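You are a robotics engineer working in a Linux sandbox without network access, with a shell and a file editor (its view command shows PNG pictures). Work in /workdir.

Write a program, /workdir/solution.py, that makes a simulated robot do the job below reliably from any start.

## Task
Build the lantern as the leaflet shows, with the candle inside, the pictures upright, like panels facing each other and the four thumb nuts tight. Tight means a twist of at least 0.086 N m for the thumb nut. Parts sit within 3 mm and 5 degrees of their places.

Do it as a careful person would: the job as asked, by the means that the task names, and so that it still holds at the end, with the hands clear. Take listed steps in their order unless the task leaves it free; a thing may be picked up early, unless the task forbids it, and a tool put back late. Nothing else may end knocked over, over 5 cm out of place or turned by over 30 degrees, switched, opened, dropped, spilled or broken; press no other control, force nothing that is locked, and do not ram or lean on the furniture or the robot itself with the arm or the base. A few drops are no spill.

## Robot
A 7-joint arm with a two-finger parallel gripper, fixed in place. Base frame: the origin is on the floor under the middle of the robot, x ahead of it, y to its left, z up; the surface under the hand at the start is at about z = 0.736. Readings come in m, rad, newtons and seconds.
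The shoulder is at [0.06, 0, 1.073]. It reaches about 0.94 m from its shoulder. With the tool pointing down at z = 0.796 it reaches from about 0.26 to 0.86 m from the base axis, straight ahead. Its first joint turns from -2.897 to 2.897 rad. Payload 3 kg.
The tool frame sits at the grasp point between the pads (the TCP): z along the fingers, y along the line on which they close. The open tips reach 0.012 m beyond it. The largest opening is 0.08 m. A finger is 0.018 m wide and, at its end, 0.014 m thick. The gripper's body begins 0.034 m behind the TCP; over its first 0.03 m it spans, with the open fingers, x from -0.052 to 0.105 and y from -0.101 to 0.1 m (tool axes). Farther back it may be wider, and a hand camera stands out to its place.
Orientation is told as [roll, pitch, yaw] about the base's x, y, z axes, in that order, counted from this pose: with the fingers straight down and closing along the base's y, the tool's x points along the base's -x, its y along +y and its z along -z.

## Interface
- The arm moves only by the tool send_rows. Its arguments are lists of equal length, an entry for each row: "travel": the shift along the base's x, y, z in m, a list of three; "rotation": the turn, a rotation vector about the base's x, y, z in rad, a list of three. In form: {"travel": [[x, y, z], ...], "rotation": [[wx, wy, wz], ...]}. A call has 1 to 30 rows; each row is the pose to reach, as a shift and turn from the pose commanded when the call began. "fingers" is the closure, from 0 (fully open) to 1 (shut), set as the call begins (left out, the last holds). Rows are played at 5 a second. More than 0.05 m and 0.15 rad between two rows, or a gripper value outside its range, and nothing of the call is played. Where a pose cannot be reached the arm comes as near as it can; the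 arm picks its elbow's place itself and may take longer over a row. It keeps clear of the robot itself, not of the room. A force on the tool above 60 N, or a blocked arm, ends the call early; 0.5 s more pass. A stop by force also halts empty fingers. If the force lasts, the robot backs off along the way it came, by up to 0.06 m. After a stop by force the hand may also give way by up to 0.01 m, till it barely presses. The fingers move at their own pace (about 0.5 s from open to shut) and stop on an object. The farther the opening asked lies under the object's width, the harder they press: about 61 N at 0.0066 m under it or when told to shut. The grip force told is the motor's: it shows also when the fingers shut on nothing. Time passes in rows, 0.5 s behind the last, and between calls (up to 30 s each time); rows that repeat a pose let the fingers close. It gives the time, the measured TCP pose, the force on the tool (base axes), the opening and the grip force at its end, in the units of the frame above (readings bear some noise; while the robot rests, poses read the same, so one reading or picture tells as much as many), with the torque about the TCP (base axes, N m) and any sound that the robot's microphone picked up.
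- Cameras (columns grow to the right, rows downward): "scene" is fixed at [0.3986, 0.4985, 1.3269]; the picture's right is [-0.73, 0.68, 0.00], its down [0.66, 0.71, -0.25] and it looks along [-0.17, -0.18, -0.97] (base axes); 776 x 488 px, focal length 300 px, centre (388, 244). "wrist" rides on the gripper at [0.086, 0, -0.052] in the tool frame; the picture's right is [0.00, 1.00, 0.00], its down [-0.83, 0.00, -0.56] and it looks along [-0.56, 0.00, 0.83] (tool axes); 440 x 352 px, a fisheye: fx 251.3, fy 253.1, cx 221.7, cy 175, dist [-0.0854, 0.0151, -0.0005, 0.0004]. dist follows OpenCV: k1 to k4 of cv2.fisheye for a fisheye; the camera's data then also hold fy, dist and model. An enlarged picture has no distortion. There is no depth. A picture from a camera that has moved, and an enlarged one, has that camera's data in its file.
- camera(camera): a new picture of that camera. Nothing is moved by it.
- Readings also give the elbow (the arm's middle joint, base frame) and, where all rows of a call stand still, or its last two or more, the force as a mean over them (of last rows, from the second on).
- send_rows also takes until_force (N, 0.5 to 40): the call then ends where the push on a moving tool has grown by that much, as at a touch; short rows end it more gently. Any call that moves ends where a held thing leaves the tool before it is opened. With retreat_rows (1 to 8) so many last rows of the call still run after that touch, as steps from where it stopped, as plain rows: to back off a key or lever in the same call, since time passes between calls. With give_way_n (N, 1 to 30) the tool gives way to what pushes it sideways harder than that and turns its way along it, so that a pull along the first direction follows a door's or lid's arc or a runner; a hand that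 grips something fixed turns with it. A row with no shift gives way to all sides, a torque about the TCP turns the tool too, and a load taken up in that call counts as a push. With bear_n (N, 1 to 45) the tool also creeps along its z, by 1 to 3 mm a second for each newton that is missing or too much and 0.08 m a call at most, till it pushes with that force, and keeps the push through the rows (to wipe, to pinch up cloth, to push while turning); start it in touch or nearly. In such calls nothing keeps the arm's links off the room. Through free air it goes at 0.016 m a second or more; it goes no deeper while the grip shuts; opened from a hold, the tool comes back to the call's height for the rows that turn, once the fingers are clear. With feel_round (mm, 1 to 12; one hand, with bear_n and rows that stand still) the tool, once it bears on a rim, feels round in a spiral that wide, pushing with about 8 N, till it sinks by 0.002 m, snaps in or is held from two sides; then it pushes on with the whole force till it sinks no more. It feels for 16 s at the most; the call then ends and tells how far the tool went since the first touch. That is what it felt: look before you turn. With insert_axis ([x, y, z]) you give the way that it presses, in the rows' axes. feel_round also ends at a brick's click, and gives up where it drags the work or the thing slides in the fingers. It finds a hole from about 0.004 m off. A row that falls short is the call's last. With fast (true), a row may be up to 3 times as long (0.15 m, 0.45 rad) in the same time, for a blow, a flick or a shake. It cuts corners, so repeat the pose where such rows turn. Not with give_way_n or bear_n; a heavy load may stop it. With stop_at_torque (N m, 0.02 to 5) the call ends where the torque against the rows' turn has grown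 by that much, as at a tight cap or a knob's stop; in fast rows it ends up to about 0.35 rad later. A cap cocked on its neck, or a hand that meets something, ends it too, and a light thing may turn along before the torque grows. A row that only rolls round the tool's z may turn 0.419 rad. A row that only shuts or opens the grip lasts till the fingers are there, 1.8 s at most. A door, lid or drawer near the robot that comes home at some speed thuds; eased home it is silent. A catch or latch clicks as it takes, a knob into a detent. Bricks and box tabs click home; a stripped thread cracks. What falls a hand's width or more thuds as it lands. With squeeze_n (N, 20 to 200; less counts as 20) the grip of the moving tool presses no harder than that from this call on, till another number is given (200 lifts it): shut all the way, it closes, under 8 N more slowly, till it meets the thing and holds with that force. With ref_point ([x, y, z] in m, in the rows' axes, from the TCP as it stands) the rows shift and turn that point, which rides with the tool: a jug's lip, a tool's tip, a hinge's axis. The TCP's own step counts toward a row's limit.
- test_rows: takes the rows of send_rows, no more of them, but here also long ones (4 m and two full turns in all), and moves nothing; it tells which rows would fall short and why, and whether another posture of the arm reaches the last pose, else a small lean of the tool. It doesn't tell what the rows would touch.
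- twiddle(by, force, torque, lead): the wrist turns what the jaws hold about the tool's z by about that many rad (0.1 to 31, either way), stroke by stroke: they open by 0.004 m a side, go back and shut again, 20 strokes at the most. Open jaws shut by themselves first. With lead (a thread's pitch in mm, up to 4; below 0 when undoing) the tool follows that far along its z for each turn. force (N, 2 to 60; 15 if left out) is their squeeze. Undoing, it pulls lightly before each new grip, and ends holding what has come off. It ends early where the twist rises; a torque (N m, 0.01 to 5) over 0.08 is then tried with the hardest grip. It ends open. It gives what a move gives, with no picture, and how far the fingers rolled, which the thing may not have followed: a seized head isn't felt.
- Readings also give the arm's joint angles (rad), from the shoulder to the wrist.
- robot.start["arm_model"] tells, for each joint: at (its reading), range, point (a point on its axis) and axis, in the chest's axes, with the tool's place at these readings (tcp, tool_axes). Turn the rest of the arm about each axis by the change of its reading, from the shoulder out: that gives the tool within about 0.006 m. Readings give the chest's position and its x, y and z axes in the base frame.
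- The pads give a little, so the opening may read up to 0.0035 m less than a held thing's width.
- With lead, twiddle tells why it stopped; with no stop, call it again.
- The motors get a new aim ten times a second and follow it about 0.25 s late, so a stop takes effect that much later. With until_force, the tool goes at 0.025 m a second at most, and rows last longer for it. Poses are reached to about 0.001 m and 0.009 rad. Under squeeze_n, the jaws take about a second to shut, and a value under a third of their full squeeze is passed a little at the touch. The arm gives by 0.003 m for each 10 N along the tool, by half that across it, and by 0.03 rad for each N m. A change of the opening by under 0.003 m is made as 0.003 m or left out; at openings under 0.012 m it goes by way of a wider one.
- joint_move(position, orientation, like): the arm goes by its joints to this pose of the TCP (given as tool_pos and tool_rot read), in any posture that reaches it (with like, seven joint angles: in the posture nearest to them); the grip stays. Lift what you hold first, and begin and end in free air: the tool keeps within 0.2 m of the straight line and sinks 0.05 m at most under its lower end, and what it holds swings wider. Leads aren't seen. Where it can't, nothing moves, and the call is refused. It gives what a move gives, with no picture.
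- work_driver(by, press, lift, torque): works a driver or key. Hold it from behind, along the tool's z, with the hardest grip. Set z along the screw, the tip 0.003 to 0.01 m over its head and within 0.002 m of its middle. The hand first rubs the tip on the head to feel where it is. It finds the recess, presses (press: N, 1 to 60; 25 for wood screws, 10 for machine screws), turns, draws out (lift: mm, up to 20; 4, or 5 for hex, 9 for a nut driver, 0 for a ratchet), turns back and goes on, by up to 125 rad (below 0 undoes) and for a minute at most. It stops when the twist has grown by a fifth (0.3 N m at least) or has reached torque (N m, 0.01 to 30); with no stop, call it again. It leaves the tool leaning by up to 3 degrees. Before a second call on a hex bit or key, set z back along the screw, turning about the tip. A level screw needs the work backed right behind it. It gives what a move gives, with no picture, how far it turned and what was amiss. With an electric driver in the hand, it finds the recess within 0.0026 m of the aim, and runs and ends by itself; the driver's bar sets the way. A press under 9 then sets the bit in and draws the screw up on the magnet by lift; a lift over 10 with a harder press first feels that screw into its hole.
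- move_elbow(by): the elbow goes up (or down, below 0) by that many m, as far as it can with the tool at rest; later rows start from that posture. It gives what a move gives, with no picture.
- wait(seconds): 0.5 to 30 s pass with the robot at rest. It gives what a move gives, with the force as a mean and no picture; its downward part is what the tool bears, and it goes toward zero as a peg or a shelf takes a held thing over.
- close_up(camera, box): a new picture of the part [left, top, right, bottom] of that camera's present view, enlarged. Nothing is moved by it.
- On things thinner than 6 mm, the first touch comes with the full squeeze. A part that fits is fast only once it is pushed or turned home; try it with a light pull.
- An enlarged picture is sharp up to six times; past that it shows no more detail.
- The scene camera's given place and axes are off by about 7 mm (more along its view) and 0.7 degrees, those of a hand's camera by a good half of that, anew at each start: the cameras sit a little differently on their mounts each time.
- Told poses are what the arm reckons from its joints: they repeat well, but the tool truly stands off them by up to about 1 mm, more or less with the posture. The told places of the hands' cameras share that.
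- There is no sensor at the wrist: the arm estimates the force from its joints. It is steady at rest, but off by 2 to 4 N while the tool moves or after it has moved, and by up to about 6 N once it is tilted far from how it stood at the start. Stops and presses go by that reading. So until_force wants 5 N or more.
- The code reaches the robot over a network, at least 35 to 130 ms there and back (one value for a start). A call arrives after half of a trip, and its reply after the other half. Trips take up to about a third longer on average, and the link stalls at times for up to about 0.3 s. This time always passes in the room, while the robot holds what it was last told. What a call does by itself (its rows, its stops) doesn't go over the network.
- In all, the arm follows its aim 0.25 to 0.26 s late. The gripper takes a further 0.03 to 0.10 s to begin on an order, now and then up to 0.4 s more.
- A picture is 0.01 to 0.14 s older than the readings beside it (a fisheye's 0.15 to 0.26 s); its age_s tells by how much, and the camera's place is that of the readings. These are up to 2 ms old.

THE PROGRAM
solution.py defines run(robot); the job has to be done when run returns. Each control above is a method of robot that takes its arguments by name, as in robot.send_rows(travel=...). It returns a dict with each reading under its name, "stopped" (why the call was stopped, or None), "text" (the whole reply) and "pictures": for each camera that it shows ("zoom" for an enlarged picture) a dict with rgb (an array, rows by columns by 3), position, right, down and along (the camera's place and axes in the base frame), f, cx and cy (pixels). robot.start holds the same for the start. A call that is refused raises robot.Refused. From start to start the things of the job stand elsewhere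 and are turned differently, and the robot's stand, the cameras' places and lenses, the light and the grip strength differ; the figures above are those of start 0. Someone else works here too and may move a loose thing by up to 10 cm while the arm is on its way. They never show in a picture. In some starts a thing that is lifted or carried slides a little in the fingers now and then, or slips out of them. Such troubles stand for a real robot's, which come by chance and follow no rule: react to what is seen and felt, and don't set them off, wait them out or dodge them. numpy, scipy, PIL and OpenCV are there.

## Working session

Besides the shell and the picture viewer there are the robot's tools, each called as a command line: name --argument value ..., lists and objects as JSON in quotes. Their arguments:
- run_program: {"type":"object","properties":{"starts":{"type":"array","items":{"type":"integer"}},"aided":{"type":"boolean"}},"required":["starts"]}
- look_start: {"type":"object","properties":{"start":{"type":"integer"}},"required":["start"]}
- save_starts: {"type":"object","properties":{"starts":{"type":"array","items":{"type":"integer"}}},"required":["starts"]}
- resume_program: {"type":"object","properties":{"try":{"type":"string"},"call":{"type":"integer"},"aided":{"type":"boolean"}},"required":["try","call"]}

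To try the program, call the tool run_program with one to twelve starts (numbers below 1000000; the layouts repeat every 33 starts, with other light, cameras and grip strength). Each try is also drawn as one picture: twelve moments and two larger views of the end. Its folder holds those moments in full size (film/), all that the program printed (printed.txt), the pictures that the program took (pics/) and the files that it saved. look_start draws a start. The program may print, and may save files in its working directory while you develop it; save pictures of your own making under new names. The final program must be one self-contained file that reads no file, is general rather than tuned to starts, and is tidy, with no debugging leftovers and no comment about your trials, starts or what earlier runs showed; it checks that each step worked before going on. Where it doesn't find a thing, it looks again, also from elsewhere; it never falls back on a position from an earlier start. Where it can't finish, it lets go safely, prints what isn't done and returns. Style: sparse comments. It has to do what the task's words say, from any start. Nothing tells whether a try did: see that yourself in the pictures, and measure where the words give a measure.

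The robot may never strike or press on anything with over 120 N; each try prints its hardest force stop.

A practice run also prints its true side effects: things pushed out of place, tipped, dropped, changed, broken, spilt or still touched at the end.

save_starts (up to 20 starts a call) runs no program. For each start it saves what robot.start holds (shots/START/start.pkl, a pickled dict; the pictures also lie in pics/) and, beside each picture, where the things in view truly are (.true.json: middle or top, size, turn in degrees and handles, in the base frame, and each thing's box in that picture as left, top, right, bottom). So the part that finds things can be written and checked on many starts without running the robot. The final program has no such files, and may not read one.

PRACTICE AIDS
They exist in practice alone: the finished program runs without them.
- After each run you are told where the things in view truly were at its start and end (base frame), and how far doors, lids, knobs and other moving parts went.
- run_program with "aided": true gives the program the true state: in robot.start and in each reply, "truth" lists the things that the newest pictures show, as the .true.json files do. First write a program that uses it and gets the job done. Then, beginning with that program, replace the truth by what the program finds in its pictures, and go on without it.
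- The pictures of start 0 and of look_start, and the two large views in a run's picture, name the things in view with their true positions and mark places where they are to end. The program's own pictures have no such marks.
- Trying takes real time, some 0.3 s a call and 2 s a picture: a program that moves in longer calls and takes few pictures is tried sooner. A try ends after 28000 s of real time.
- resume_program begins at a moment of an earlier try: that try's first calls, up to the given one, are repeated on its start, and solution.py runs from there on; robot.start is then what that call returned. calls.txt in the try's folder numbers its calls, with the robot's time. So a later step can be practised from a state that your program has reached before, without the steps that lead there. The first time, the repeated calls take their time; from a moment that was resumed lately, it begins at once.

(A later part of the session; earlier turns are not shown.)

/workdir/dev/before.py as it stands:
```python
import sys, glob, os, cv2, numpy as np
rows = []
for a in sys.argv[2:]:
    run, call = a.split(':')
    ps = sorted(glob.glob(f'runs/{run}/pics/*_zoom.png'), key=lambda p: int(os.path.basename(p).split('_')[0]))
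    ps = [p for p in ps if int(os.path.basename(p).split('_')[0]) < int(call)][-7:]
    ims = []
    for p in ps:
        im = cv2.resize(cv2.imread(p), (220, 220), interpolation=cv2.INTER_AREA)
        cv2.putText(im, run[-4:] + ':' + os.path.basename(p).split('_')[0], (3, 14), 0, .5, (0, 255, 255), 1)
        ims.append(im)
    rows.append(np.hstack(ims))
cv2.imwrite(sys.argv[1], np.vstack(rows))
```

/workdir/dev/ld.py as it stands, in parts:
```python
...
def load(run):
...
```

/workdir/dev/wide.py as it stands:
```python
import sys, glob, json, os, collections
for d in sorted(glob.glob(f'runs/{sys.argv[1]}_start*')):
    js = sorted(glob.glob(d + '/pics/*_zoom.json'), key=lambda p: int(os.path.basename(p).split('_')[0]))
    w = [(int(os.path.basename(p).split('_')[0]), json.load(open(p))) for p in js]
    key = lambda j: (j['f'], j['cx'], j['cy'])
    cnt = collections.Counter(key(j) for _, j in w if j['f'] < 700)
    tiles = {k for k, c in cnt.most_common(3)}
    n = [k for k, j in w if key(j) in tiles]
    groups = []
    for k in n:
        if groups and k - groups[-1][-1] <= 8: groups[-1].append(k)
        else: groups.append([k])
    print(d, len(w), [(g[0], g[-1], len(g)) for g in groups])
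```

View /tmp/b1.png

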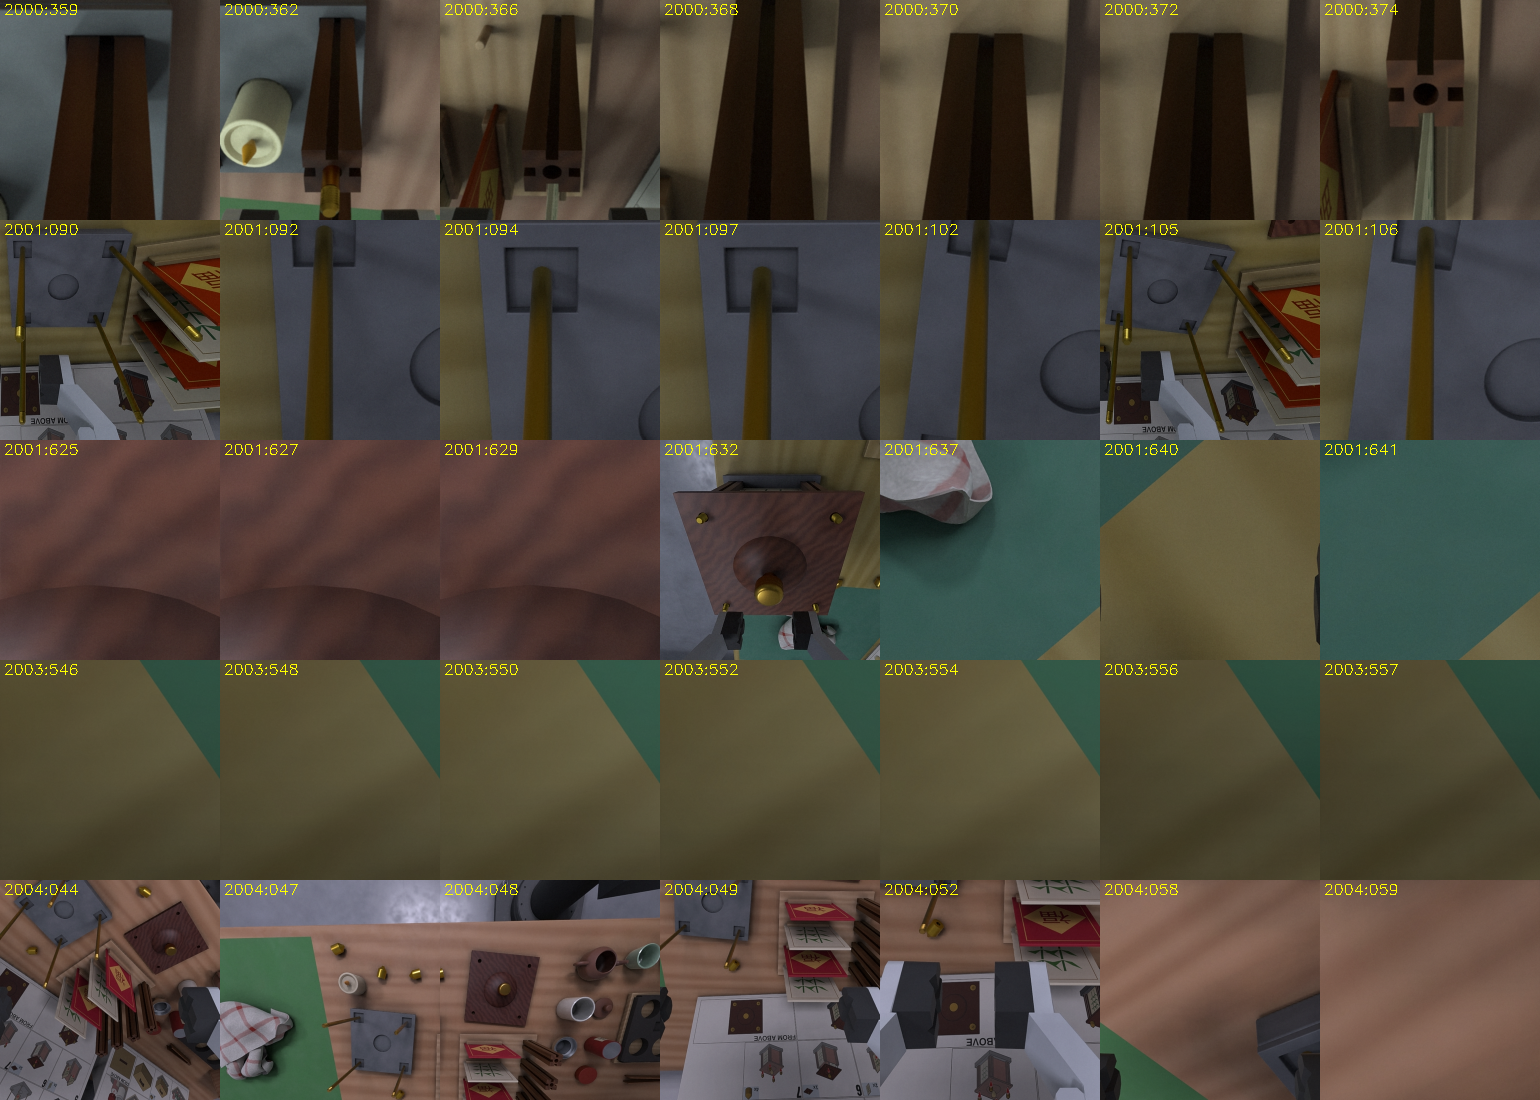

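View /tmp/b2.png

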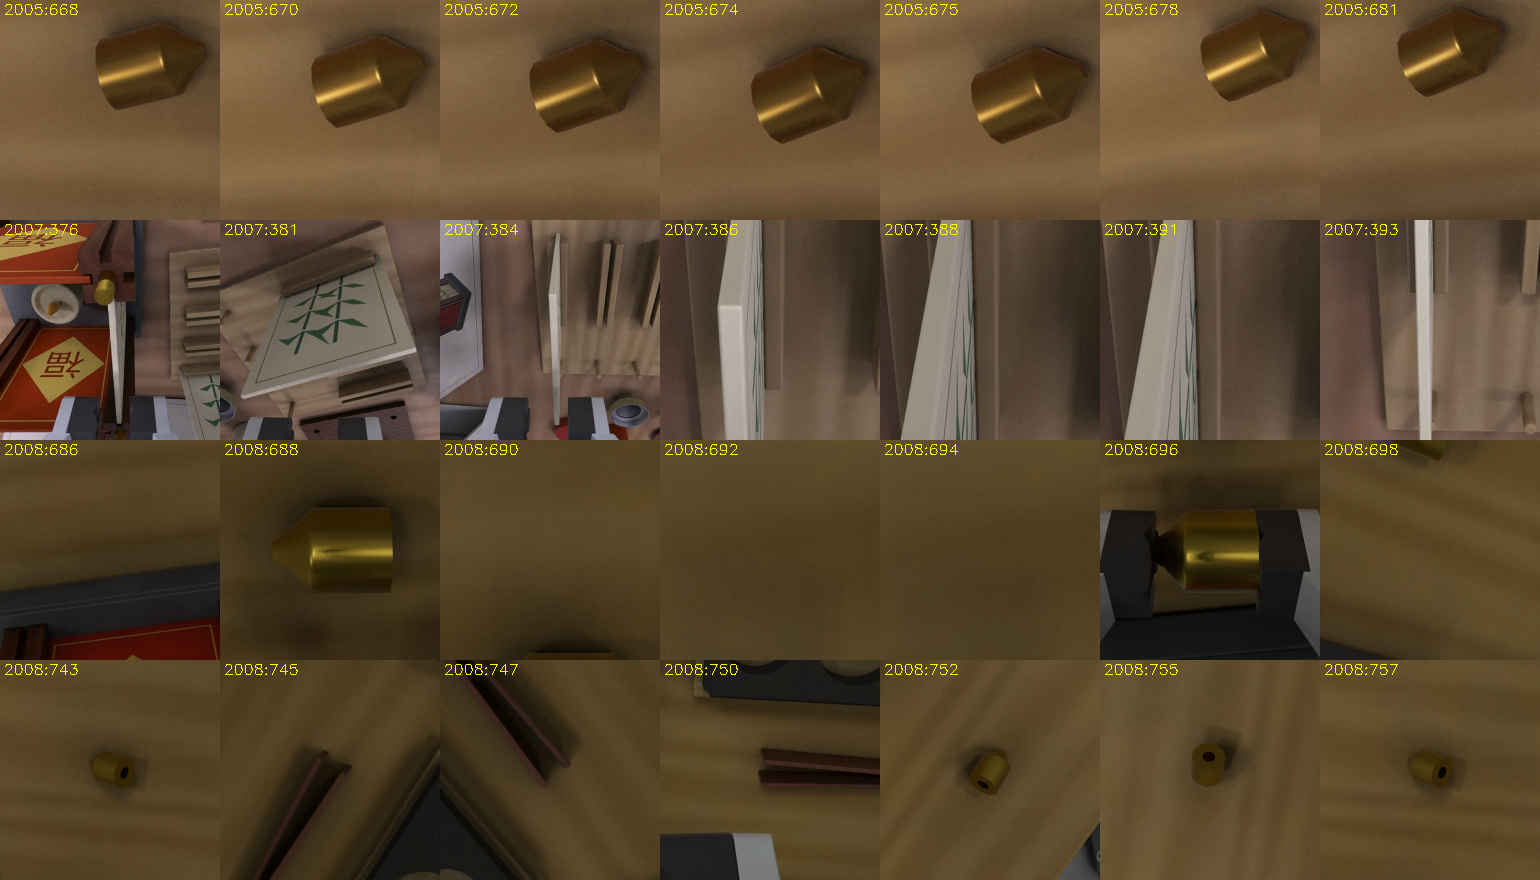

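```bash
cd /workdir && cat > dev/sheet.py <<'E'
import sys, glob, os, json, cv2, numpy as np
run, a, b = sys.argv[2], int(sys.argv[3]), int(sys.argv[4])
fmax = float(sys.argv[5]) if len(sys.argv) > 5 else 9999
num = lambda p: int(os.path.basename(p).split('_')[0])
ps = [p for p in sorted(glob.glob(f'runs/{run}/pics/*_zoom.png'), key=num) if a <= num(p) <= b and json.load(open(p[:-3] + 'json'))['f'] < fmax][:48]
ims = []
for p in ps:
    im = cv2.resize(cv2.imread(p), (190, 190), interpolation=cv2.INTER_AREA)
    cv2.putText(im, str(num(p)), (3, 14), 0, .5, (0, 255, 255), 1)
    ims.append(im)
ims += [ims[0] * 0] * (-len(ims) % 8)
cv2.imwrite(sys.argv[1], np.vstack([np.hstack(ims[i:i + 8]) for i in range(0, len(ims), 8)]))
E
python3 dev/sheet.py /tmp/s1.png 057_start2002 300 520 1000
```

```text
(no output)
```

View /tmp/s1.png

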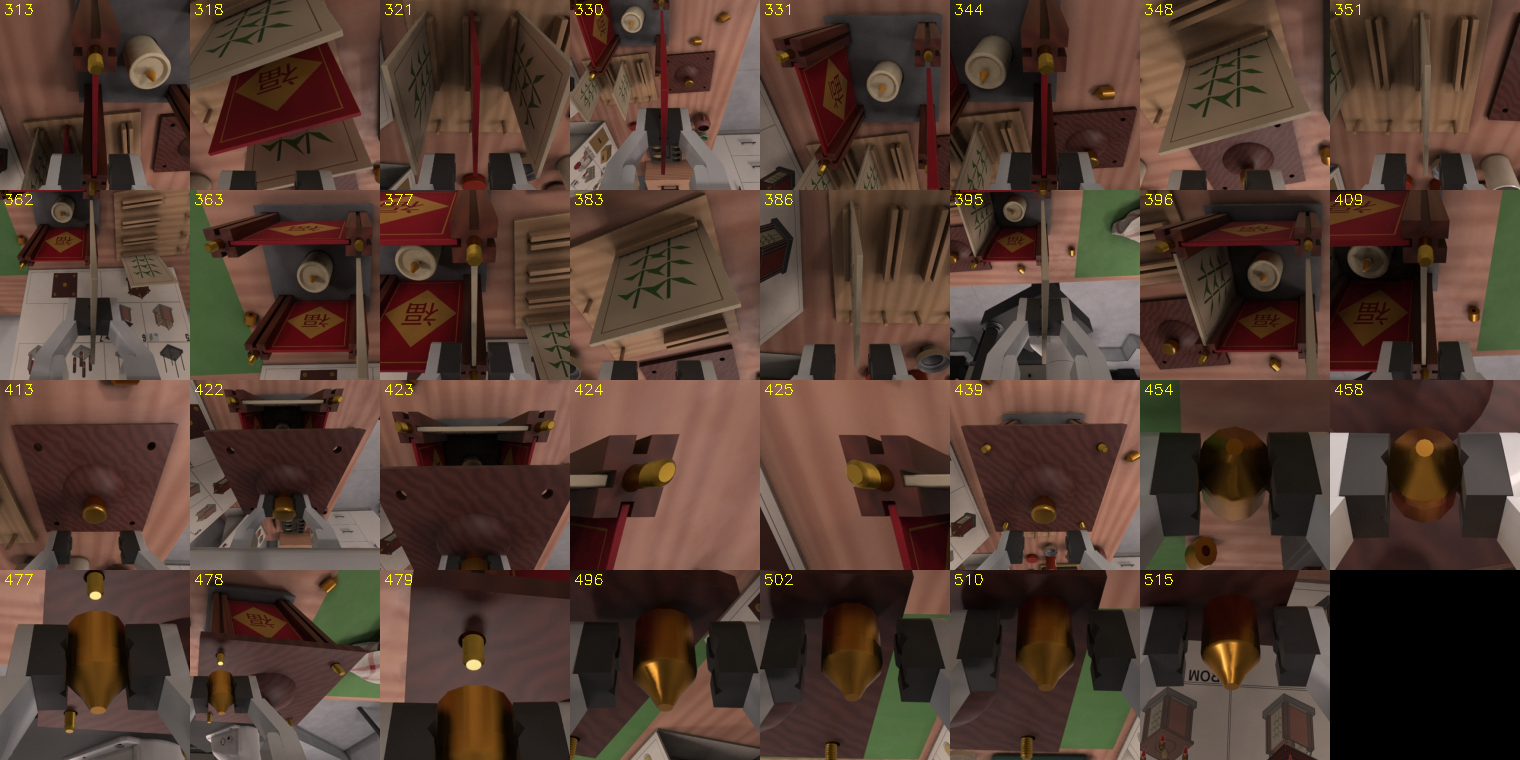

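```bash
cd /workdir && cat > dev/inside.py <<'E'
import sys, glob, os, json, cv2, numpy as np
ims = []
for d in sorted(glob.glob(f'runs/{sys.argv[1]}_start*')):
    calls = [l.split() for l in open(d + '/calls.txt')]
    runs, cur = [], []
    for c in calls:
        if c[3] == 'close_up': cur.append(int(c[0]))
        else:
            if len(cur) >= 5: runs.append(cur)
            cur = []
    print(d, [r[0] for r in runs])
    if not runs: continue
    k = runs[-1][1] if len(runs) <= 4 else runs[3][1]
    im = cv2.imread(f'{d}/pics/{k:03d}_zoom.png')[::-1, ::-1]
    im = np.uint8(255 * (cv2.resize(im, (380, 380)) / 255) ** .65)
    cv2.putText(im, f'{d[-4:]}:{k}', (3, 14), 0, .5, (0, 255, 255), 1)
    ims.append(im)
ims += [ims[0] * 0] * (-len(ims) % 4)
cv2.imwrite('/tmp/inside.png', np.vstack([np.hstack(ims[i:i + 4]) for i in range(0, len(ims), 4)]))
E
python3 dev/inside.py 057
```

```text
runs/057_start2000 [412, 453, 484, 516]
runs/057_start2001 [424, 458, 497, 526][ WARN:0@0.018] global loadsave.cpp:275 findDecoder imread_('runs/057_start2001/pics/527_zoom.png'): can't open/read file: check file path/integrity
Traceback (most recent call last):
  File "/workdir/dev/inside.py", line 14, in <module>
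    im = cv2.imread(f'{d}/pics/{k:03d}_zoom.png')[::-1, ::-1]
         ~~~~~~~~~~~~~~~~~~~~~~~~~~~~~~~~~~~~~~~~^^^^^^^^^^^^
TypeError: 'NoneType' object is not subscriptable
```

View /tmp/inside.png

```text
The path /tmp/inside.png does not exist. Please provide a valid path.
```

```bash
cd /workdir && ls runs/057_start2001/pics | sort -n | awk -F_ '$1>515 && $1<540' | grep png | tr '\n' ' '; sed -n 515,540p runs/057_start2001/calls.txt; grep -c . runs/057_start2001/calls.txt; grep -v -E "close_up|send_rows|twiddle|joint_move|move_elbow" runs/057_start2001/calls.txt | head
```

```text
517_zoom.png 519_zoom.png 521_zoom.png 524_zoom.png 528_zoom.png 531_zoom.png 533_zoom.png 535_zoom.png 538_zoom.png 515 849.3 s send_rows
516 851.1 s send_rows
517 851.2 s close_up
518 852.9 s send_rows
519 853.0 s close_up
520 855.4 s send_rows
521 855.5 s close_up
522 857.5 s send_rows
523 857.6 s close_up
524 864.3 s send_rows
525 866.5 s send_rows
526 866.6 s close_up
527 866.8 s close_up
528 866.9 s close_up
529 867.1 s close_up
530 867.3 s close_up
531 869.0 s send_rows
532 869.0 s close_up
533 870.6 s send_rows
534 870.7 s close_up
535 872.4 s send_rows
536 872.5 s close_up
537 874.1 s send_rows
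538 874.2 s close_up
539 875.8 s send_rows
540 875.9 s close_up
1055
```

```bash
cd /workdir && cat > dev/inside.py <<'E'
import sys, glob, os, json, cv2, numpy as np
ims = []
num = lambda p: int(os.path.basename(p).split('_')[0])
for d in sorted(glob.glob(f'runs/{sys.argv[1]}_start*')):
    calls = [l.split() for l in open(d + '/calls.txt')]
    ps = iter(sorted(glob.glob(d + '/pics/*_zoom.png'), key=num))
    runs, cur = [], []
    for c in calls:
        if c[3] == 'close_up': cur.append(next(ps))
        else:
            if len(cur) >= 5: runs.append(cur)
            cur = []
    print(d, [num(r[0]) for r in runs])
    if not runs: continue
    p = runs[-1][1]
    im = cv2.imread(p)[::-1, ::-1]
    im = np.uint8(255 * (cv2.resize(im, (380, 380)) / 255) ** .65)
    cv2.putText(im, f'{d[-4:]}:{num(p)}', (3, 14), 0, .5, (0, 255, 255), 1)
    ims.append(im)
ims += [ims[0] * 0] * (-len(ims) % 4)
cv2.imwrite('/tmp/inside.png', np.vstack([np.hstack(ims[i:i + 4]) for i in range(0, len(ims), 4)]))
E
python3 dev/inside.py 057
```

```text
runs/057_start2000 [455, 497, 529, 562]
runs/057_start2001 [465, 500, 541, 571]
runs/057_start2002 [298, 330, 362, 395]
runs/057_start2003 [274, 316, 356, 395]
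runs/057_start2004 [405, 437, 478, 516]
runs/057_start2005 [321, 355, 388, 421]
runs/057_start2006 [354, 388, 422, 456]
runs/057_start2007 [298, 330, 360, 441]
runs/057_start2008 [251, 282, 319, 355]
runs/057_start2009 [421, 455, 499, 532]
```

View /tmp/inside.png

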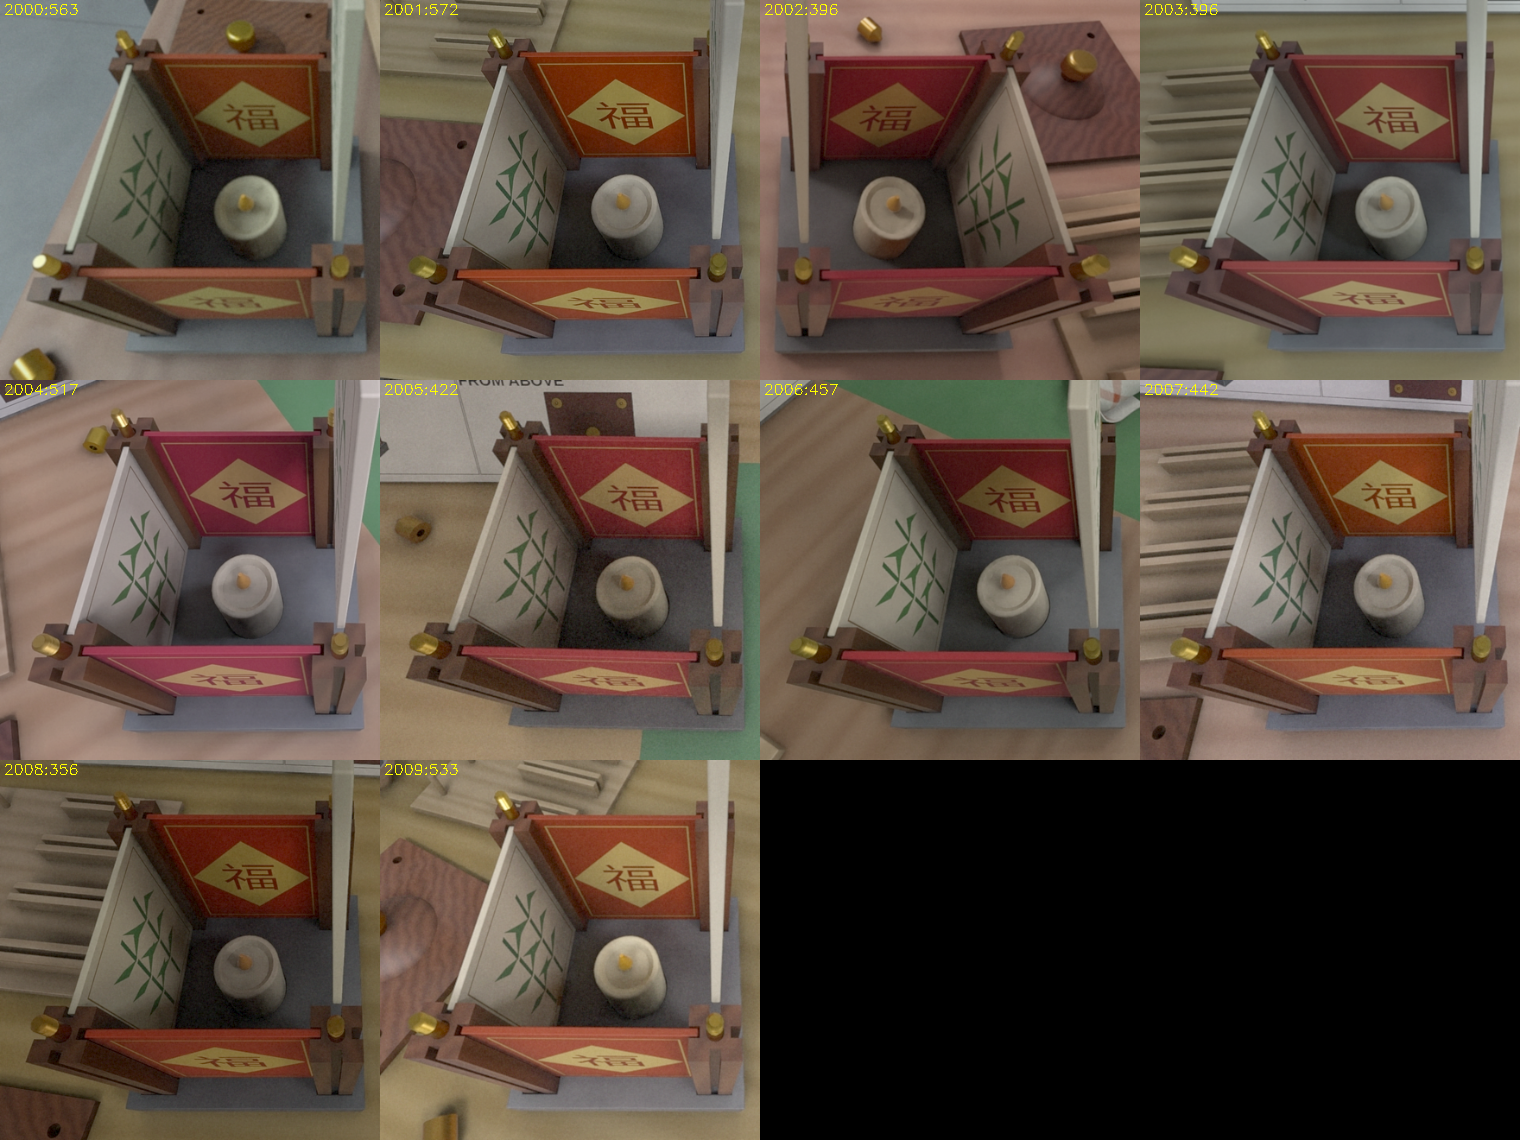

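```bash
cd /workdir; cmp solution.py dev/solution_057.py && echo same; df -h /workdir | tail -1
```

```text
same
/dev/vda        252G   32G   50G  39% /
```

run_program --starts '[2010,2011,2012,2013,2014,2015,2016,2017,2018,2019,2020]'

```text
start 2010: the program ran to its end; ended at 2480 s after 1211 calls; force stops 0; side effects: none; picture: runs/058_start2010/film.png
truly, at the start (base frame, m): lantern base middle [0.631, -0.662, 0.827], turned -75.0 degrees; battery candle middle [0.386, -0.644, 0.779], turned 57.0 degrees; lantern roof middle [0.349, -0.44, 0.768], turned -84.0 degrees; grooved post middle [0.504, -0.415, 0.816], turned -74.0 degrees; red lantern panel middle [0.53, -0.515, 0.814], turned -74.0 degrees; grooved post middle [0.547, -0.403, 0.816], turned -74.0 degrees; cream lantern panel middle [0.574, -0.502, 0.814], turned -74.0 degrees; grooved post middle [0.591, -0.391, 0.816], turned -74.0 degrees; red lantern panel middle [0.617, -0.49, 0.814], turned -74.0 degrees; grooved post middle [0.634, -0.378, 0.816], turned -74.0 degrees; cream lantern panel middle [0.66, -0.478, 0.814], turned -74.0 degrees; thumb nut middle [0.382, -0.697, 0.755], turned -174.0 degrees; thumb nut middle [0.443, -0.387, 0.755], turned 113.0 degrees; thumb nut middle [0.468, -0.727, 0.755], turned 33.0 degrees; thumb nut middle [0.471, -0.683, 0.755], turned 86.0 degrees; clay teapot middle [0.348, -0.289, 0.769], turned -84.0 degrees
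truly, at the end (base frame, m): lantern base middle [0.385, -0.484, 0.827], turned -146.0 degrees; lantern roof middle [0.385, -0.484, 0.913], turned -146.0 degrees; grooved post middle [0.371, -0.556, 0.828], turned -145.0 degrees; red lantern panel middle [0.415, -0.527, 0.83], turned 34.0 degrees; grooved post middle [0.458, -0.498, 0.828], turned -55.0 degrees; grooved post middle [0.313, -0.47, 0.828], turned -56.0 degrees; red lantern panel middle [0.356, -0.44, 0.83], turned -146.0 degrees; grooved post middle [0.399, -0.412, 0.828], turned -56.0 degrees; thumb nut middle [0.313, -0.471, 0.911], turned -68.0 degrees; thumb nut middle [0.457, -0.498, 0.911], turned 76.0 degrees; thumb nut middle [0.371, -0.556, 0.911], turned -80.0 degrees; thumb nut middle [0.399, -0.412, 0.911], turned 178.0 degrees; small pitcher middle [0.436, -0.312, 0.773], turned -84.0 degrees; clay teapot middle [0.348, -0.289, 0.769], turned -84.0 degrees; tea strainer middle [0.52, -0.306, 0.76], turned -84.0 degrees; clay lid middle [0.428, -0.235, 0.759], turned -84.0 degrees
The lantern is built and its four nuts are tight.

start 2011: the program ran to its end; ended at 2014 s after 922 calls; force stops 0; side effects: none; picture: runs/058_start2011/film.png
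truly, at the start (base frame, m): lantern base middle [0.514, 0.653, 0.828], turned -6.0 degrees; battery candle middle [0.508, 0.432, 0.78], turned 151.0 degrees; lantern roof middle [0.302, 0.425, 0.77], turned -7.0 degrees; grooved post middle [0.232, 0.553, 0.818], turned 0.0 degrees; red lantern panel middle [0.335, 0.551, 0.815], turned 0.0 degrees; grooved post middle [0.232, 0.598, 0.818], turned 0.0 degrees; cream lantern panel middle [0.335, 0.596, 0.815], turned 0.0 degrees; grooved post middle [0.232, 0.643, 0.818], turned 0.0 degrees; red lantern panel middle [0.335, 0.641, 0.815], turned 0.0 degrees; grooved post middle [0.232, 0.688, 0.818], turned 0.0 degrees; cream lantern panel middle [0.335, 0.686, 0.815], turned 0.0 degrees; thumb nut middle [0.435, 0.517, 0.756], turned 142.0 degrees; thumb nut middle [0.611, 0.525, 0.756], turned 67.0 degrees; thumb nut middle [0.528, 0.534, 0.756], turned 61.0 degrees; thumb nut middle [0.628, 0.483, 0.756], turned 159.0 degrees; small pitcher middle [0.162, 0.482, 0.775], turned 2.0 degrees
truly, at the end (base frame, m): lantern base middle [0.488, 0.543, 0.828], turned -5.0 degrees; lantern roof middle [0.488, 0.543, 0.915], turned -5.0 degrees; grooved post middle [0.441, 0.6, 0.83], turned 86.0 degrees; cream lantern panel middle [0.436, 0.547, 0.831], turned 85.0 degrees; grooved post middle [0.535, 0.486, 0.83], turned 82.0 degrees; red lantern panel middle [0.482, 0.492, 0.831], turned -5.0 degrees; grooved post middle [0.431, 0.496, 0.83], turned 84.0 degrees; thumb nut middle [0.544, 0.59, 0.912], turned 42.0 degrees; thumb nut middle [0.441, 0.6, 0.912], turned -167.0 degrees; thumb nut middle [0.534, 0.486, 0.912], turned -139.0 degrees; thumb nut middle [0.431, 0.496, 0.912], turned -154.0 degrees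; parts rack middle [0.3, 0.62, 0.764], turned 0.0 degrees; small pitcher middle [0.162, 0.482, 0.775], turned 2.0 degrees; tea strainer middle [0.162, 0.567, 0.761], turned 2.0 degrees; leaflet middle [0.441, 0.852, 0.88], turned -1.0 degrees; clay teapot middle [0.134, 0.396, 0.77], turned 2.0 degrees
The lantern is built and its four nuts are tight.

start 2012: the program ran to its end; ended at 1952 s after 906 calls; force stops 0; side effects: none; picture: runs/058_start2012/film.png
truly, at the start (base frame, m): lantern base middle [0.76, 0.298, 0.822], turned -120.0 degrees; battery candle middle [0.722, 0.471, 0.774], turned 72.0 degrees; lantern roof middle [0.405, 0.369, 0.763], turned -45.0 degrees; grooved post middle [0.443, 0.504, 0.811], turned -35.0 degrees; red lantern panel middle [0.526, 0.443, 0.809], turned -35.0 degrees; grooved post middle [0.469, 0.541, 0.811], turned -35.0 degrees; cream lantern panel middle [0.552, 0.48, 0.809], turned -35.0 degrees; grooved post middle [0.495, 0.577, 0.811], turned -35.0 degrees; red lantern panel middle [0.578, 0.516, 0.809], turned -35.0 degrees; grooved post middle [0.521, 0.614, 0.811], turned -35.0 degrees; cream lantern panel middle [0.604, 0.553, 0.809], turned -35.0 degrees; thumb nut middle [0.484, 0.217, 0.75], turned 20.0 degrees; thumb nut middle [0.656, 0.38, 0.75], turned 87.0 degrees; thumb nut middle [0.519, 0.285, 0.75], turned -121.0 degrees; thumb nut middle [0.385, 0.247, 0.75], turned -51.0 degrees; tasting cup middle [0.174, 0.498, 0.759], turned -40.0 degrees
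truly, at the end (base frame, m): lantern base middle [0.673, 0.242, 0.822], turned -121.0 degrees; lantern roof middle [0.673, 0.243, 0.908], turned -31.0 degrees; grooved post middle [0.655, 0.313, 0.823], turned 60.0 degrees; grooved post middle [0.602, 0.224, 0.823], turned 149.0 degrees; cream lantern panel middle [0.629, 0.268, 0.825], turned 59.0 degrees; thumb nut middle [0.601, 0.224, 0.906], turned -151.0 degrees; thumb nut middle [0.655, 0.313, 0.906], turned 166.0 degrees; thumb nut middle [0.691, 0.171, 0.906], turned 60.0 degrees; thumb nut middle [0.744, 0.26, 0.906], turned -170.0 degrees; tea towel middle [0.881, 0.097, 0.76], its own corners [[0.938, 0.166, 0.744], [0.981, 0.08, 0.742], [0.96, 0.106, 0.775], [0.786, 0.087, 0.742]], 25% lying open; leaflet middle [0.813, 0.591, 0.873], turned -41.0 degrees
The lantern is built and its four nuts are tight.

start 2013: the program ran to its end; ended at 1967 s after 921 calls; force stops 0; side effects: none; picture: runs/058_start2013/film.png
truly, at the start (base frame, m): lantern base middle [0.467, 0.509, 0.817], turned -11.0 degrees; battery candle middle [0.613, 0.524, 0.769], turned 157.0 degrees; lantern roof middle [0.266, 0.473, 0.758], turned -8.0 degrees; grooved post middle [0.207, 0.604, 0.806], turned -8.0 degrees; red lantern panel middle [0.309, 0.589, 0.804], turned -8.0 degrees; grooved post middle [0.213, 0.649, 0.806], turned -8.0 degrees; cream lantern panel middle [0.315, 0.633, 0.804], turned -8.0 degrees; grooved post middle [0.219, 0.693, 0.806], turned -8.0 degrees; red lantern panel middle [0.321, 0.678, 0.804], turned -8.0 degrees; grooved post middle [0.225, 0.738, 0.806], turned -8.0 degrees; cream lantern panel middle [0.327, 0.722, 0.804], turned -8.0 degrees;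 thumb nut middle [0.444, 0.35, 0.745], turned 43.0 degrees; thumb nut middle [0.443, 0.689, 0.745], turned -63.0 degrees; thumb nut middle [0.535, 0.291, 0.745], turned -29.0 degrees; thumb nut middle [0.46, 0.629, 0.745], turned -61.0 degrees; clay teapot middle [0.086, 0.426, 0.759], turned -7.0 degrees
truly, at the end (base frame, m): lantern base middle [0.475, 0.454, 0.817], turned -26.0 degrees; lantern roof middle [0.476, 0.454, 0.903], turned -26.0 degrees; thumb nut middle [0.452, 0.524, 0.901], turned -143.0 degrees; thumb nut middle [0.499, 0.385, 0.901], turned 176.0 degrees; thumb nut middle [0.545, 0.478, 0.901], turned -157.0 degrees; thumb nut middle [0.406, 0.431, 0.901], turned -148.0 degrees; tea towel middle [0.807, 0.485, 0.755], its own corners [[0.816, 0.574, 0.738], [0.9, 0.527, 0.737], [0.867, 0.537, 0.77], [0.733, 0.424, 0.737]], 25% lying open
The lantern is built and its four nuts are tight.

start 2014: the program ran to its end; ended at 1835 s after 839 calls; force stops 0; side effects: none; picture: runs/058_start2014/film.png
truly, at the start (base frame, m): lantern base middle [0.693, 0.226, 0.828], turned -50.0 degrees; battery candle middle [0.849, 0.251, 0.78], turned -99.0 degrees; lantern roof middle [0.487, 0.256, 0.769], turned -44.0 degrees; grooved post middle [0.508, 0.408, 0.817], turned -45.0 degrees; red lantern panel middle [0.579, 0.334, 0.815], turned -45.0 degrees; grooved post middle [0.54, 0.44, 0.817], turned -45.0 degrees; cream lantern panel middle [0.611, 0.365, 0.815], turned -45.0 degrees; grooved post middle [0.572, 0.471, 0.817], turned -45.0 degrees; red lantern panel middle [0.643, 0.397, 0.815], turned -45.0 degrees; grooved post middle [0.604, 0.503, 0.817], turned -45.0 degrees; cream lantern panel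 middle [0.675, 0.428, 0.815], turned -45.0 degrees; thumb nut middle [0.454, 0.371, 0.756], turned 118.0 degrees; thumb nut middle [0.79, 0.14, 0.756], turned 76.0 degrees; thumb nut middle [0.767, 0.088, 0.756], turned -133.0 degrees; thumb nut middle [0.557, 0.1, 0.756], turned 105.0 degrees; clay teapot middle [0.329, 0.374, 0.77], turned -44.0 degrees
truly, at the end (base frame, m): lantern base middle [0.689, 0.231, 0.828], turned -51.0 degrees; lantern roof middle [0.689, 0.232, 0.914], turned -51.0 degrees; grooved post middle [0.697, 0.304, 0.829], turned 39.0 degrees; cream lantern panel middle [0.657, 0.272, 0.831], turned 38.0 degrees; grooved post middle [0.682, 0.158, 0.829], turned 39.0 degrees; red lantern panel middle [0.65, 0.198, 0.831], turned -51.0 degrees; grooved post middle [0.616, 0.24, 0.829], turned 130.0 degrees; thumb nut middle [0.763, 0.223, 0.912], turned 173.0 degrees; thumb nut middle [0.697, 0.304, 0.912], turned 162.0 degrees; thumb nut middle [0.616, 0.239, 0.912], turned 163.0 degrees; thumb nut middle [0.682, 0.158, 0.912], turned -174.0 degrees; parts rack middle [0.605, 0.408, 0.763], turned -44.0 degrees; small pitcher middle [0.411, 0.413, 0.774], turned -44.0 degrees; tea strainer middle [0.473, 0.472, 0.761], turned -44.0 degrees; leaflet middle [0.88, 0.483, 0.88], turned -45.0 degrees; clay teapot middle [0.329, 0.374, 0.77], turned -44.0 degrees
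The lantern is built and its four nuts are tight.

start 2015: the program ran to its end; ended at 2151 s after 999 calls; force stops 0; side effects: none; picture: runs/058_start2015/film.png
truly, at the start (base frame, m): lantern base middle [0.52, 0.481, 0.823], turned 6.0 degrees; battery candle middle [0.431, 0.352, 0.775], turned -47.0 degrees; lantern roof middle [0.304, 0.405, 0.765], turned 11.0 degrees; grooved post middle [0.261, 0.52, 0.813], turned 3.0 degrees; red lantern panel middle [0.364, 0.524, 0.81], turned 3.0 degrees; grooved post middle [0.259, 0.565, 0.813], turned 3.0 degrees; cream lantern panel middle [0.362, 0.569, 0.81], turned 3.0 degrees; grooved post middle [0.257, 0.61, 0.813], turned 3.0 degrees; red lantern panel middle [0.36, 0.614, 0.81], turned 3.0 degrees; grooved post middle [0.255, 0.655, 0.813], turned 3.0 degrees; cream lantern panel middle [0.358, 0.658, 0.81], turned 3.0 degrees; thumb nut middle [0.524, 0.365, 0.751], turned 68.0 degrees; thumb nut middle [0.66, 0.477, 0.751], turned -52.0 degrees; thumb nut middle [0.602, 0.615, 0.751], turned -125.0 degrees; thumb nut middle [0.497, 0.645, 0.751], turned -3.0 degrees; small pitcher middle [0.181, 0.444, 0.77], turned 3.0 degrees
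truly, at the end (base frame, m): lantern base middle [0.612, 0.424, 0.823], turned 18.0 degrees; lantern roof middle [0.612, 0.425, 0.91], turned 18.0 degrees; grooved post middle [0.646, 0.49, 0.825], turned -70.0 degrees; cream lantern panel middle [0.596, 0.473, 0.826], turned -162.0 degrees; grooved post middle [0.547, 0.458, 0.825], turned 18.0 degrees; red lantern panel middle [0.563, 0.408, 0.826], turned 108.0 degrees; grooved post middle [0.578, 0.359, 0.825], turned 15.0 degrees; thumb nut middle [0.645, 0.49, 0.907], turned 168.0 degrees; thumb nut middle [0.546, 0.458, 0.907], turned 122.0 degrees; thumb nut middle [0.578, 0.359, 0.907], turned 139.0 degrees; thumb nut middle [0.677, 0.391, 0.907], turned -158.0 degrees; parts rack middle [0.326, 0.591, 0.759], turned 2.0 degrees; tea towel middle [0.855, 0.535, 0.762], its own corners [[0.849, 0.625, 0.745], [0.94, 0.592, 0.743], [0.906, 0.596, 0.777], [0.793, 0.463, 0.744]], 25% lying open
The lantern is built and its four nuts are tight.

start 2016: the program ran to its end; ended at 2024 s after 924 calls; force stops 0; side effects: none; picture: runs/058_start2016/film.png
truly, at the start (base frame, m): lantern base middle [0.518, 0.504, 0.812], turned 103.0 degrees; battery candle middle [0.531, 0.689, 0.764], turned 156.0 degrees; lantern roof middle [0.285, 0.474, 0.753], turned -26.0 degrees; grooved post middle [0.221, 0.624, 0.801], turned -16.0 degrees; red lantern panel middle [0.32, 0.594, 0.799], turned -16.0 degrees; grooved post middle [0.233, 0.667, 0.801], turned -16.0 degrees; cream lantern panel middle [0.332, 0.637, 0.799], turned -16.0 degrees; grooved post middle [0.246, 0.71, 0.801], turned -16.0 degrees; red lantern panel middle [0.344, 0.681, 0.799], turned -16.0 degrees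; grooved post middle [0.258, 0.754, 0.801], turned -16.0 degrees; cream lantern panel middle [0.357, 0.724, 0.799], turned -16.0 degrees; thumb nut middle [0.549, 0.635, 0.74], turned -26.0 degrees; thumb nut middle [0.187, 0.565, 0.74], turned 121.0 degrees; thumb nut middle [0.402, 0.383, 0.74], turned -81.0 degrees; thumb nut middle [0.461, 0.377, 0.74], turned 99.0 degrees; clay teapot middle [0.083, 0.483, 0.754], turned -12.0 degrees
truly, at the end (base frame, m): lantern base middle [0.554, 0.453, 0.812], turned 104.0 degrees; lantern roof middle [0.554, 0.453, 0.898], turned -76.0 degrees; grooved post middle [0.617, 0.415, 0.813], turned 13.0 degrees; grooved post middle [0.491, 0.491, 0.813], turned 14.0 degrees; red lantern panel middle [0.504, 0.441, 0.815], turned 104.0 degrees; grooved post middle [0.516, 0.39, 0.813], turned 15.0 degrees; cream lantern panel middle [0.568, 0.404, 0.815], turned 14.0 degrees; thumb nut middle [0.491, 0.491, 0.896], turned 168.0 degrees; thumb nut middle [0.592, 0.516, 0.896], turned 54.0 degrees; thumb nut middle [0.516, 0.39, 0.896], turned 54.0 degrees; thumb nut middle [0.617, 0.415, 0.896], turned 118.0 degrees; tea towel middle [0.806, 0.473, 0.75], its own corners [[0.824, 0.561, 0.733], [0.903, 0.505, 0.732], [0.871, 0.518, 0.765], [0.727, 0.419, 0.732]], 25% lying open
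The lantern is built and its four nuts are tight.

start 2017: the program ran to its end; ended at 2006 s after 883 calls; force stops 0; side effects: none; picture: runs/058_start2017/film.png
truly, at the start (base frame, m): lantern base middle [0.428, -0.64, 0.825], turned 104.0 degrees; battery candle middle [0.252, -0.683, 0.777], turned 133.0 degrees; lantern roof middle [0.297, -0.417, 0.767], turned -93.0 degrees; grooved post middle [0.433, -0.365, 0.815], turned -98.0 degrees; red lantern panel middle [0.417, -0.466, 0.812], turned -98.0 degrees; grooved post middle [0.478, -0.371, 0.815], turned -98.0 degrees; cream lantern panel middle [0.462, -0.473, 0.812], turned -98.0 degrees; grooved post middle [0.523, -0.377, 0.815], turned -98.0 degrees; red lantern panel middle [0.506, -0.479, 0.812], turned -98.0 degrees; grooved post middle [0.567, -0.384, 0.815], turned -98.0 degrees; cream lantern panel middle [0.551, -0.486, 0.812], turned -98.0 degrees; thumb nut middle [0.307, -0.663, 0.753], turned -102.0 degrees; thumb nut middle [0.242, -0.568, 0.753], turned 132.0 degrees; thumb nut middle [0.196, -0.691, 0.753], turned -175.0 degrees; thumb nut middle [0.295, -0.591, 0.753], turned 99.0 degrees; clay teapot middle [0.292, -0.234, 0.767], turned -96.0 degrees
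truly, at the end (base frame, m): lantern base middle [0.349, -0.623, 0.825], turned 126.0 degrees; lantern roof middle [0.35, -0.623, 0.912], turned -144.0 degrees; cream lantern panel middle [0.318, -0.582, 0.828], turned -144.0 degrees; grooved post middle [0.277, -0.612, 0.827], turned 126.0 degrees; grooved post middle [0.361, -0.551, 0.827], turned 36.0 degrees; thumb nut middle [0.338, -0.696, 0.909], turned 75.0 degrees; thumb nut middle [0.422, -0.635, 0.909], turned 67.0 degrees; thumb nut middle [0.361, -0.551, 0.909], turned 77.0 degrees; thumb nut middle [0.277, -0.612, 0.909], turned 98.0 degrees; parts rack middle [0.49, -0.441, 0.761], turned -98.0 degrees; small pitcher middle [0.373, -0.274, 0.772], turned -96.0 degrees; leaflet middle [0.712, -0.547, 0.877], turned -101.0 degrees; tea strainer middle [0.457, -0.285, 0.758], turned -96.0 degrees; clay teapot middle [0.292, -0.234, 0.767], turned -96.0 degrees
The lantern is built and its four nuts are tight.

start 2018: the program ran to its end; ended at 1863 s after 833 calls; force stops 0; side effects: none; picture: runs/058_start2018/film.png
truly, at the start (base frame, m): lantern base middle [0.649, 0.301, 0.811], turned 37.0 degrees; battery candle middle [0.457, 0.279, 0.763], turned 60.0 degrees; lantern roof middle [0.273, 0.362, 0.753], turned -43.0 degrees; grooved post middle [0.342, 0.474, 0.801], turned -39.0 degrees; red lantern panel middle [0.421, 0.408, 0.798], turned -39.0 degrees; grooved post middle [0.37, 0.509, 0.801], turned -39.0 degrees; cream lantern panel middle [0.449, 0.444, 0.798], turned -39.0 degrees; grooved post middle [0.398, 0.544, 0.801], turned -39.0 degrees; red lantern panel middle [0.477, 0.479, 0.798], turned -39.0 degrees; grooved post middle [0.426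, 0.58, 0.801], turned -39.0 degrees; cream lantern panel middle [0.505, 0.514, 0.798], turned -39.0 degrees; thumb nut middle [0.535, 0.178, 0.739], turned -65.0 degrees; thumb nut middle [0.362, 0.276, 0.739], turned -45.0 degrees; thumb nut middle [0.573, 0.408, 0.739], turned 85.0 degrees; thumb nut middle [0.474, 0.171, 0.739], turned -91.0 degrees; parts rack middle [0.437, 0.484, 0.747], turned -39.0 degrees
truly, at the end (base frame, m): lantern base middle [0.645, 0.302, 0.811], turned 37.0 degrees; lantern roof middle [0.645, 0.302, 0.898], turned -53.0 degrees; grooved post middle [0.655, 0.374, 0.813], turned 37.0 degrees; cream lantern panel middle [0.615, 0.343, 0.814], turned -143.0 degrees; grooved post middle [0.573, 0.312, 0.813], turned 128.0 degrees; thumb nut middle [0.635, 0.229, 0.895], turned 159.0 degrees; thumb nut middle [0.718, 0.292, 0.895], turned 162.0 degrees; thumb nut middle [0.572, 0.312, 0.895], turned 168.0 degrees; thumb nut middle [0.655, 0.375, 0.895], turned 168.0 degrees; leaflet middle [0.692, 0.558, 0.863], turned -39.0 degrees; parts rack middle [0.437, 0.484, 0.747], turned -38.0 degrees; tea towel middle [0.789, 0.119, 0.75], its own corners [[0.844, 0.191, 0.733], [0.89, 0.106, 0.731], [0.868, 0.131, 0.765], [0.695, 0.106, 0.732]], 25% lying open
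The lantern is built and its four nuts are tight.

start 2019: the program ran to its end; ended at 2014 s after 960 calls; force stops 0; side effects: none; picture: runs/058_start2019/film.png
truly, at the start (base frame, m): lantern base middle [0.435, -0.742, 0.828], turned -14.0 degrees; battery candle middle [0.252, -0.636, 0.78], turned -85.0 degrees; lantern roof middle [0.264, -0.457, 0.769], turned 78.0 degrees; grooved post middle [0.398, -0.455, 0.817], turned -92.0 degrees; red lantern panel middle [0.392, -0.558, 0.815], turned -92.0 degrees; grooved post middle [0.443, -0.457, 0.817], turned -92.0 degrees; cream lantern panel middle [0.437, -0.56, 0.815], turned -92.0 degrees; grooved post middle [0.488, -0.459, 0.817], turned -92.0 degrees; red lantern panel middle [0.482, -0.561, 0.815], turned -92.0 degrees; grooved post middle [0.533, -0.46, 0.817], turned -92.0 degrees; cream lantern panel middle [0.527, -0.563, 0.815], turned -92.0 degrees; thumb nut middle [0.171, -0.643, 0.756], turned 85.0 degrees; thumb nut middle [0.327, -0.707, 0.756], turned 138.0 degrees; thumb nut middle [0.268, -0.737, 0.756], turned 88.0 degrees; thumb nut middle [0.153, -0.74, 0.756], turned 174.0 degrees; small pitcher middle [0.352, -0.309, 0.774], turned -100.0 degrees
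truly, at the end (base frame, m): lantern base middle [0.251, -0.648, 0.828], turned 4.0 degrees; lantern roof middle [0.25, -0.649, 0.914], turned 94.0 degrees; grooved post middle [0.306, -0.697, 0.829], turned -176.0 degrees; grooved post middle [0.202, -0.704, 0.829], turned -176.0 degrees; cream lantern panel middle [0.198, -0.651, 0.831], turned -86.0 degrees; grooved post middle [0.3, -0.594, 0.829], turned -176.0 degrees; red lantern panel middle [0.248, -0.597, 0.831], turned 3.0 degrees; grooved post middle [0.196, -0.6, 0.829], turned 93.0 degrees; cream lantern panel middle [0.303, -0.645, 0.831], turned 93.0 degrees; thumb nut middle [0.202, -0.704, 0.912], turned 141.0 degrees; thumb nut middle [0.299, -0.593, 0.912], turned 41.0 degrees; thumb nut middle [0.306, -0.697, 0.912], turned 17.0 degrees; thumb nut middle [0.196, -0.6, 0.912], turned 114.0 degrees; parts rack middle [0.462, -0.526, 0.763], turned -92.0 degrees; small pitcher middle [0.352, -0.309, 0.774], turned -100.0 degrees
The lantern is built and its four nuts are tight.

start 2020: the program ran to its end; ended at 1807 s after 885 calls; force stops 0; side effects: none; picture: runs/058_start2020/film.png
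truly, at the start (base frame, m): lantern base middle [0.498, 0.49, 0.819], turned -36.0 degrees; battery candle middle [0.508, 0.328, 0.771], turned -54.0 degrees; lantern roof middle [0.242, 0.495, 0.761], turned 143.0 degrees; grooved post middle [0.266, 0.627, 0.809], turned -35.0 degrees; red lantern panel middle [0.349, 0.566, 0.806], turned -35.0 degrees; grooved post middle [0.292, 0.663, 0.809], turned -35.0 degrees; cream lantern panel middle [0.375, 0.602, 0.806], turned -35.0 degrees; grooved post middle [0.318, 0.7, 0.809], turned -35.0 degrees; red lantern panel middle [0.401, 0.639, 0.806], turned -35.0 degrees; grooved post middle [0.344, 0.737, 0.809], turned -35.0 degrees; cream lantern panel middle [0.427, 0.676, 0.806], turned -35.0 degrees; thumb nut middle [0.407, 0.414, 0.747], turned 36.0 degrees; thumb nut middle [0.583, 0.368, 0.747], turned 98.0 degrees; thumb nut middle [0.352, 0.366, 0.747], turned 62.0 degrees; thumb nut middle [0.6, 0.426, 0.747], turned -22.0 degrees; clay teapot middle [0.114, 0.592, 0.761], turned -36.0 degrees
truly, at the end (base frame, m): lantern base middle [0.498, 0.49, 0.819], turned -36.0 degrees; battery candle middle [0.499, 0.489, 0.791], turned 44.0 degrees; lantern roof middle [0.242, 0.495, 0.761], turned 143.0 degrees; grooved post middle [0.57, 0.501, 0.821], turned 54.0 degrees; red lantern panel middle [0.447, 0.49, 0.807], turned -18.0 degrees; grooved post middle [0.487, 0.562, 0.821], turned 54.0 degrees; cream lantern panel middle [0.374, 0.602, 0.806], turned -35.0 degrees; grooved post middle [0.509, 0.417, 0.821], turned 54.0 degrees; red lantern panel middle [0.4, 0.639, 0.806], turned -35.0 degrees; grooved post middle [0.425, 0.479, 0.821], turned -126.0 degrees; cream lantern panel middle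 [0.426, 0.675, 0.806], turned -35.0 degrees; thumb nut middle [0.407, 0.414, 0.747], turned 36.0 degrees; thumb nut middle [0.583, 0.368, 0.747], turned 98.0 degrees; thumb nut middle [0.352, 0.366, 0.747], turned 62.0 degrees; thumb nut middle [0.6, 0.426, 0.747], turned -22.0 degrees; parts rack middle [0.36, 0.642, 0.755], turned -35.0 degrees
Not done: panels, roof, nuts (a panel was not found).
```

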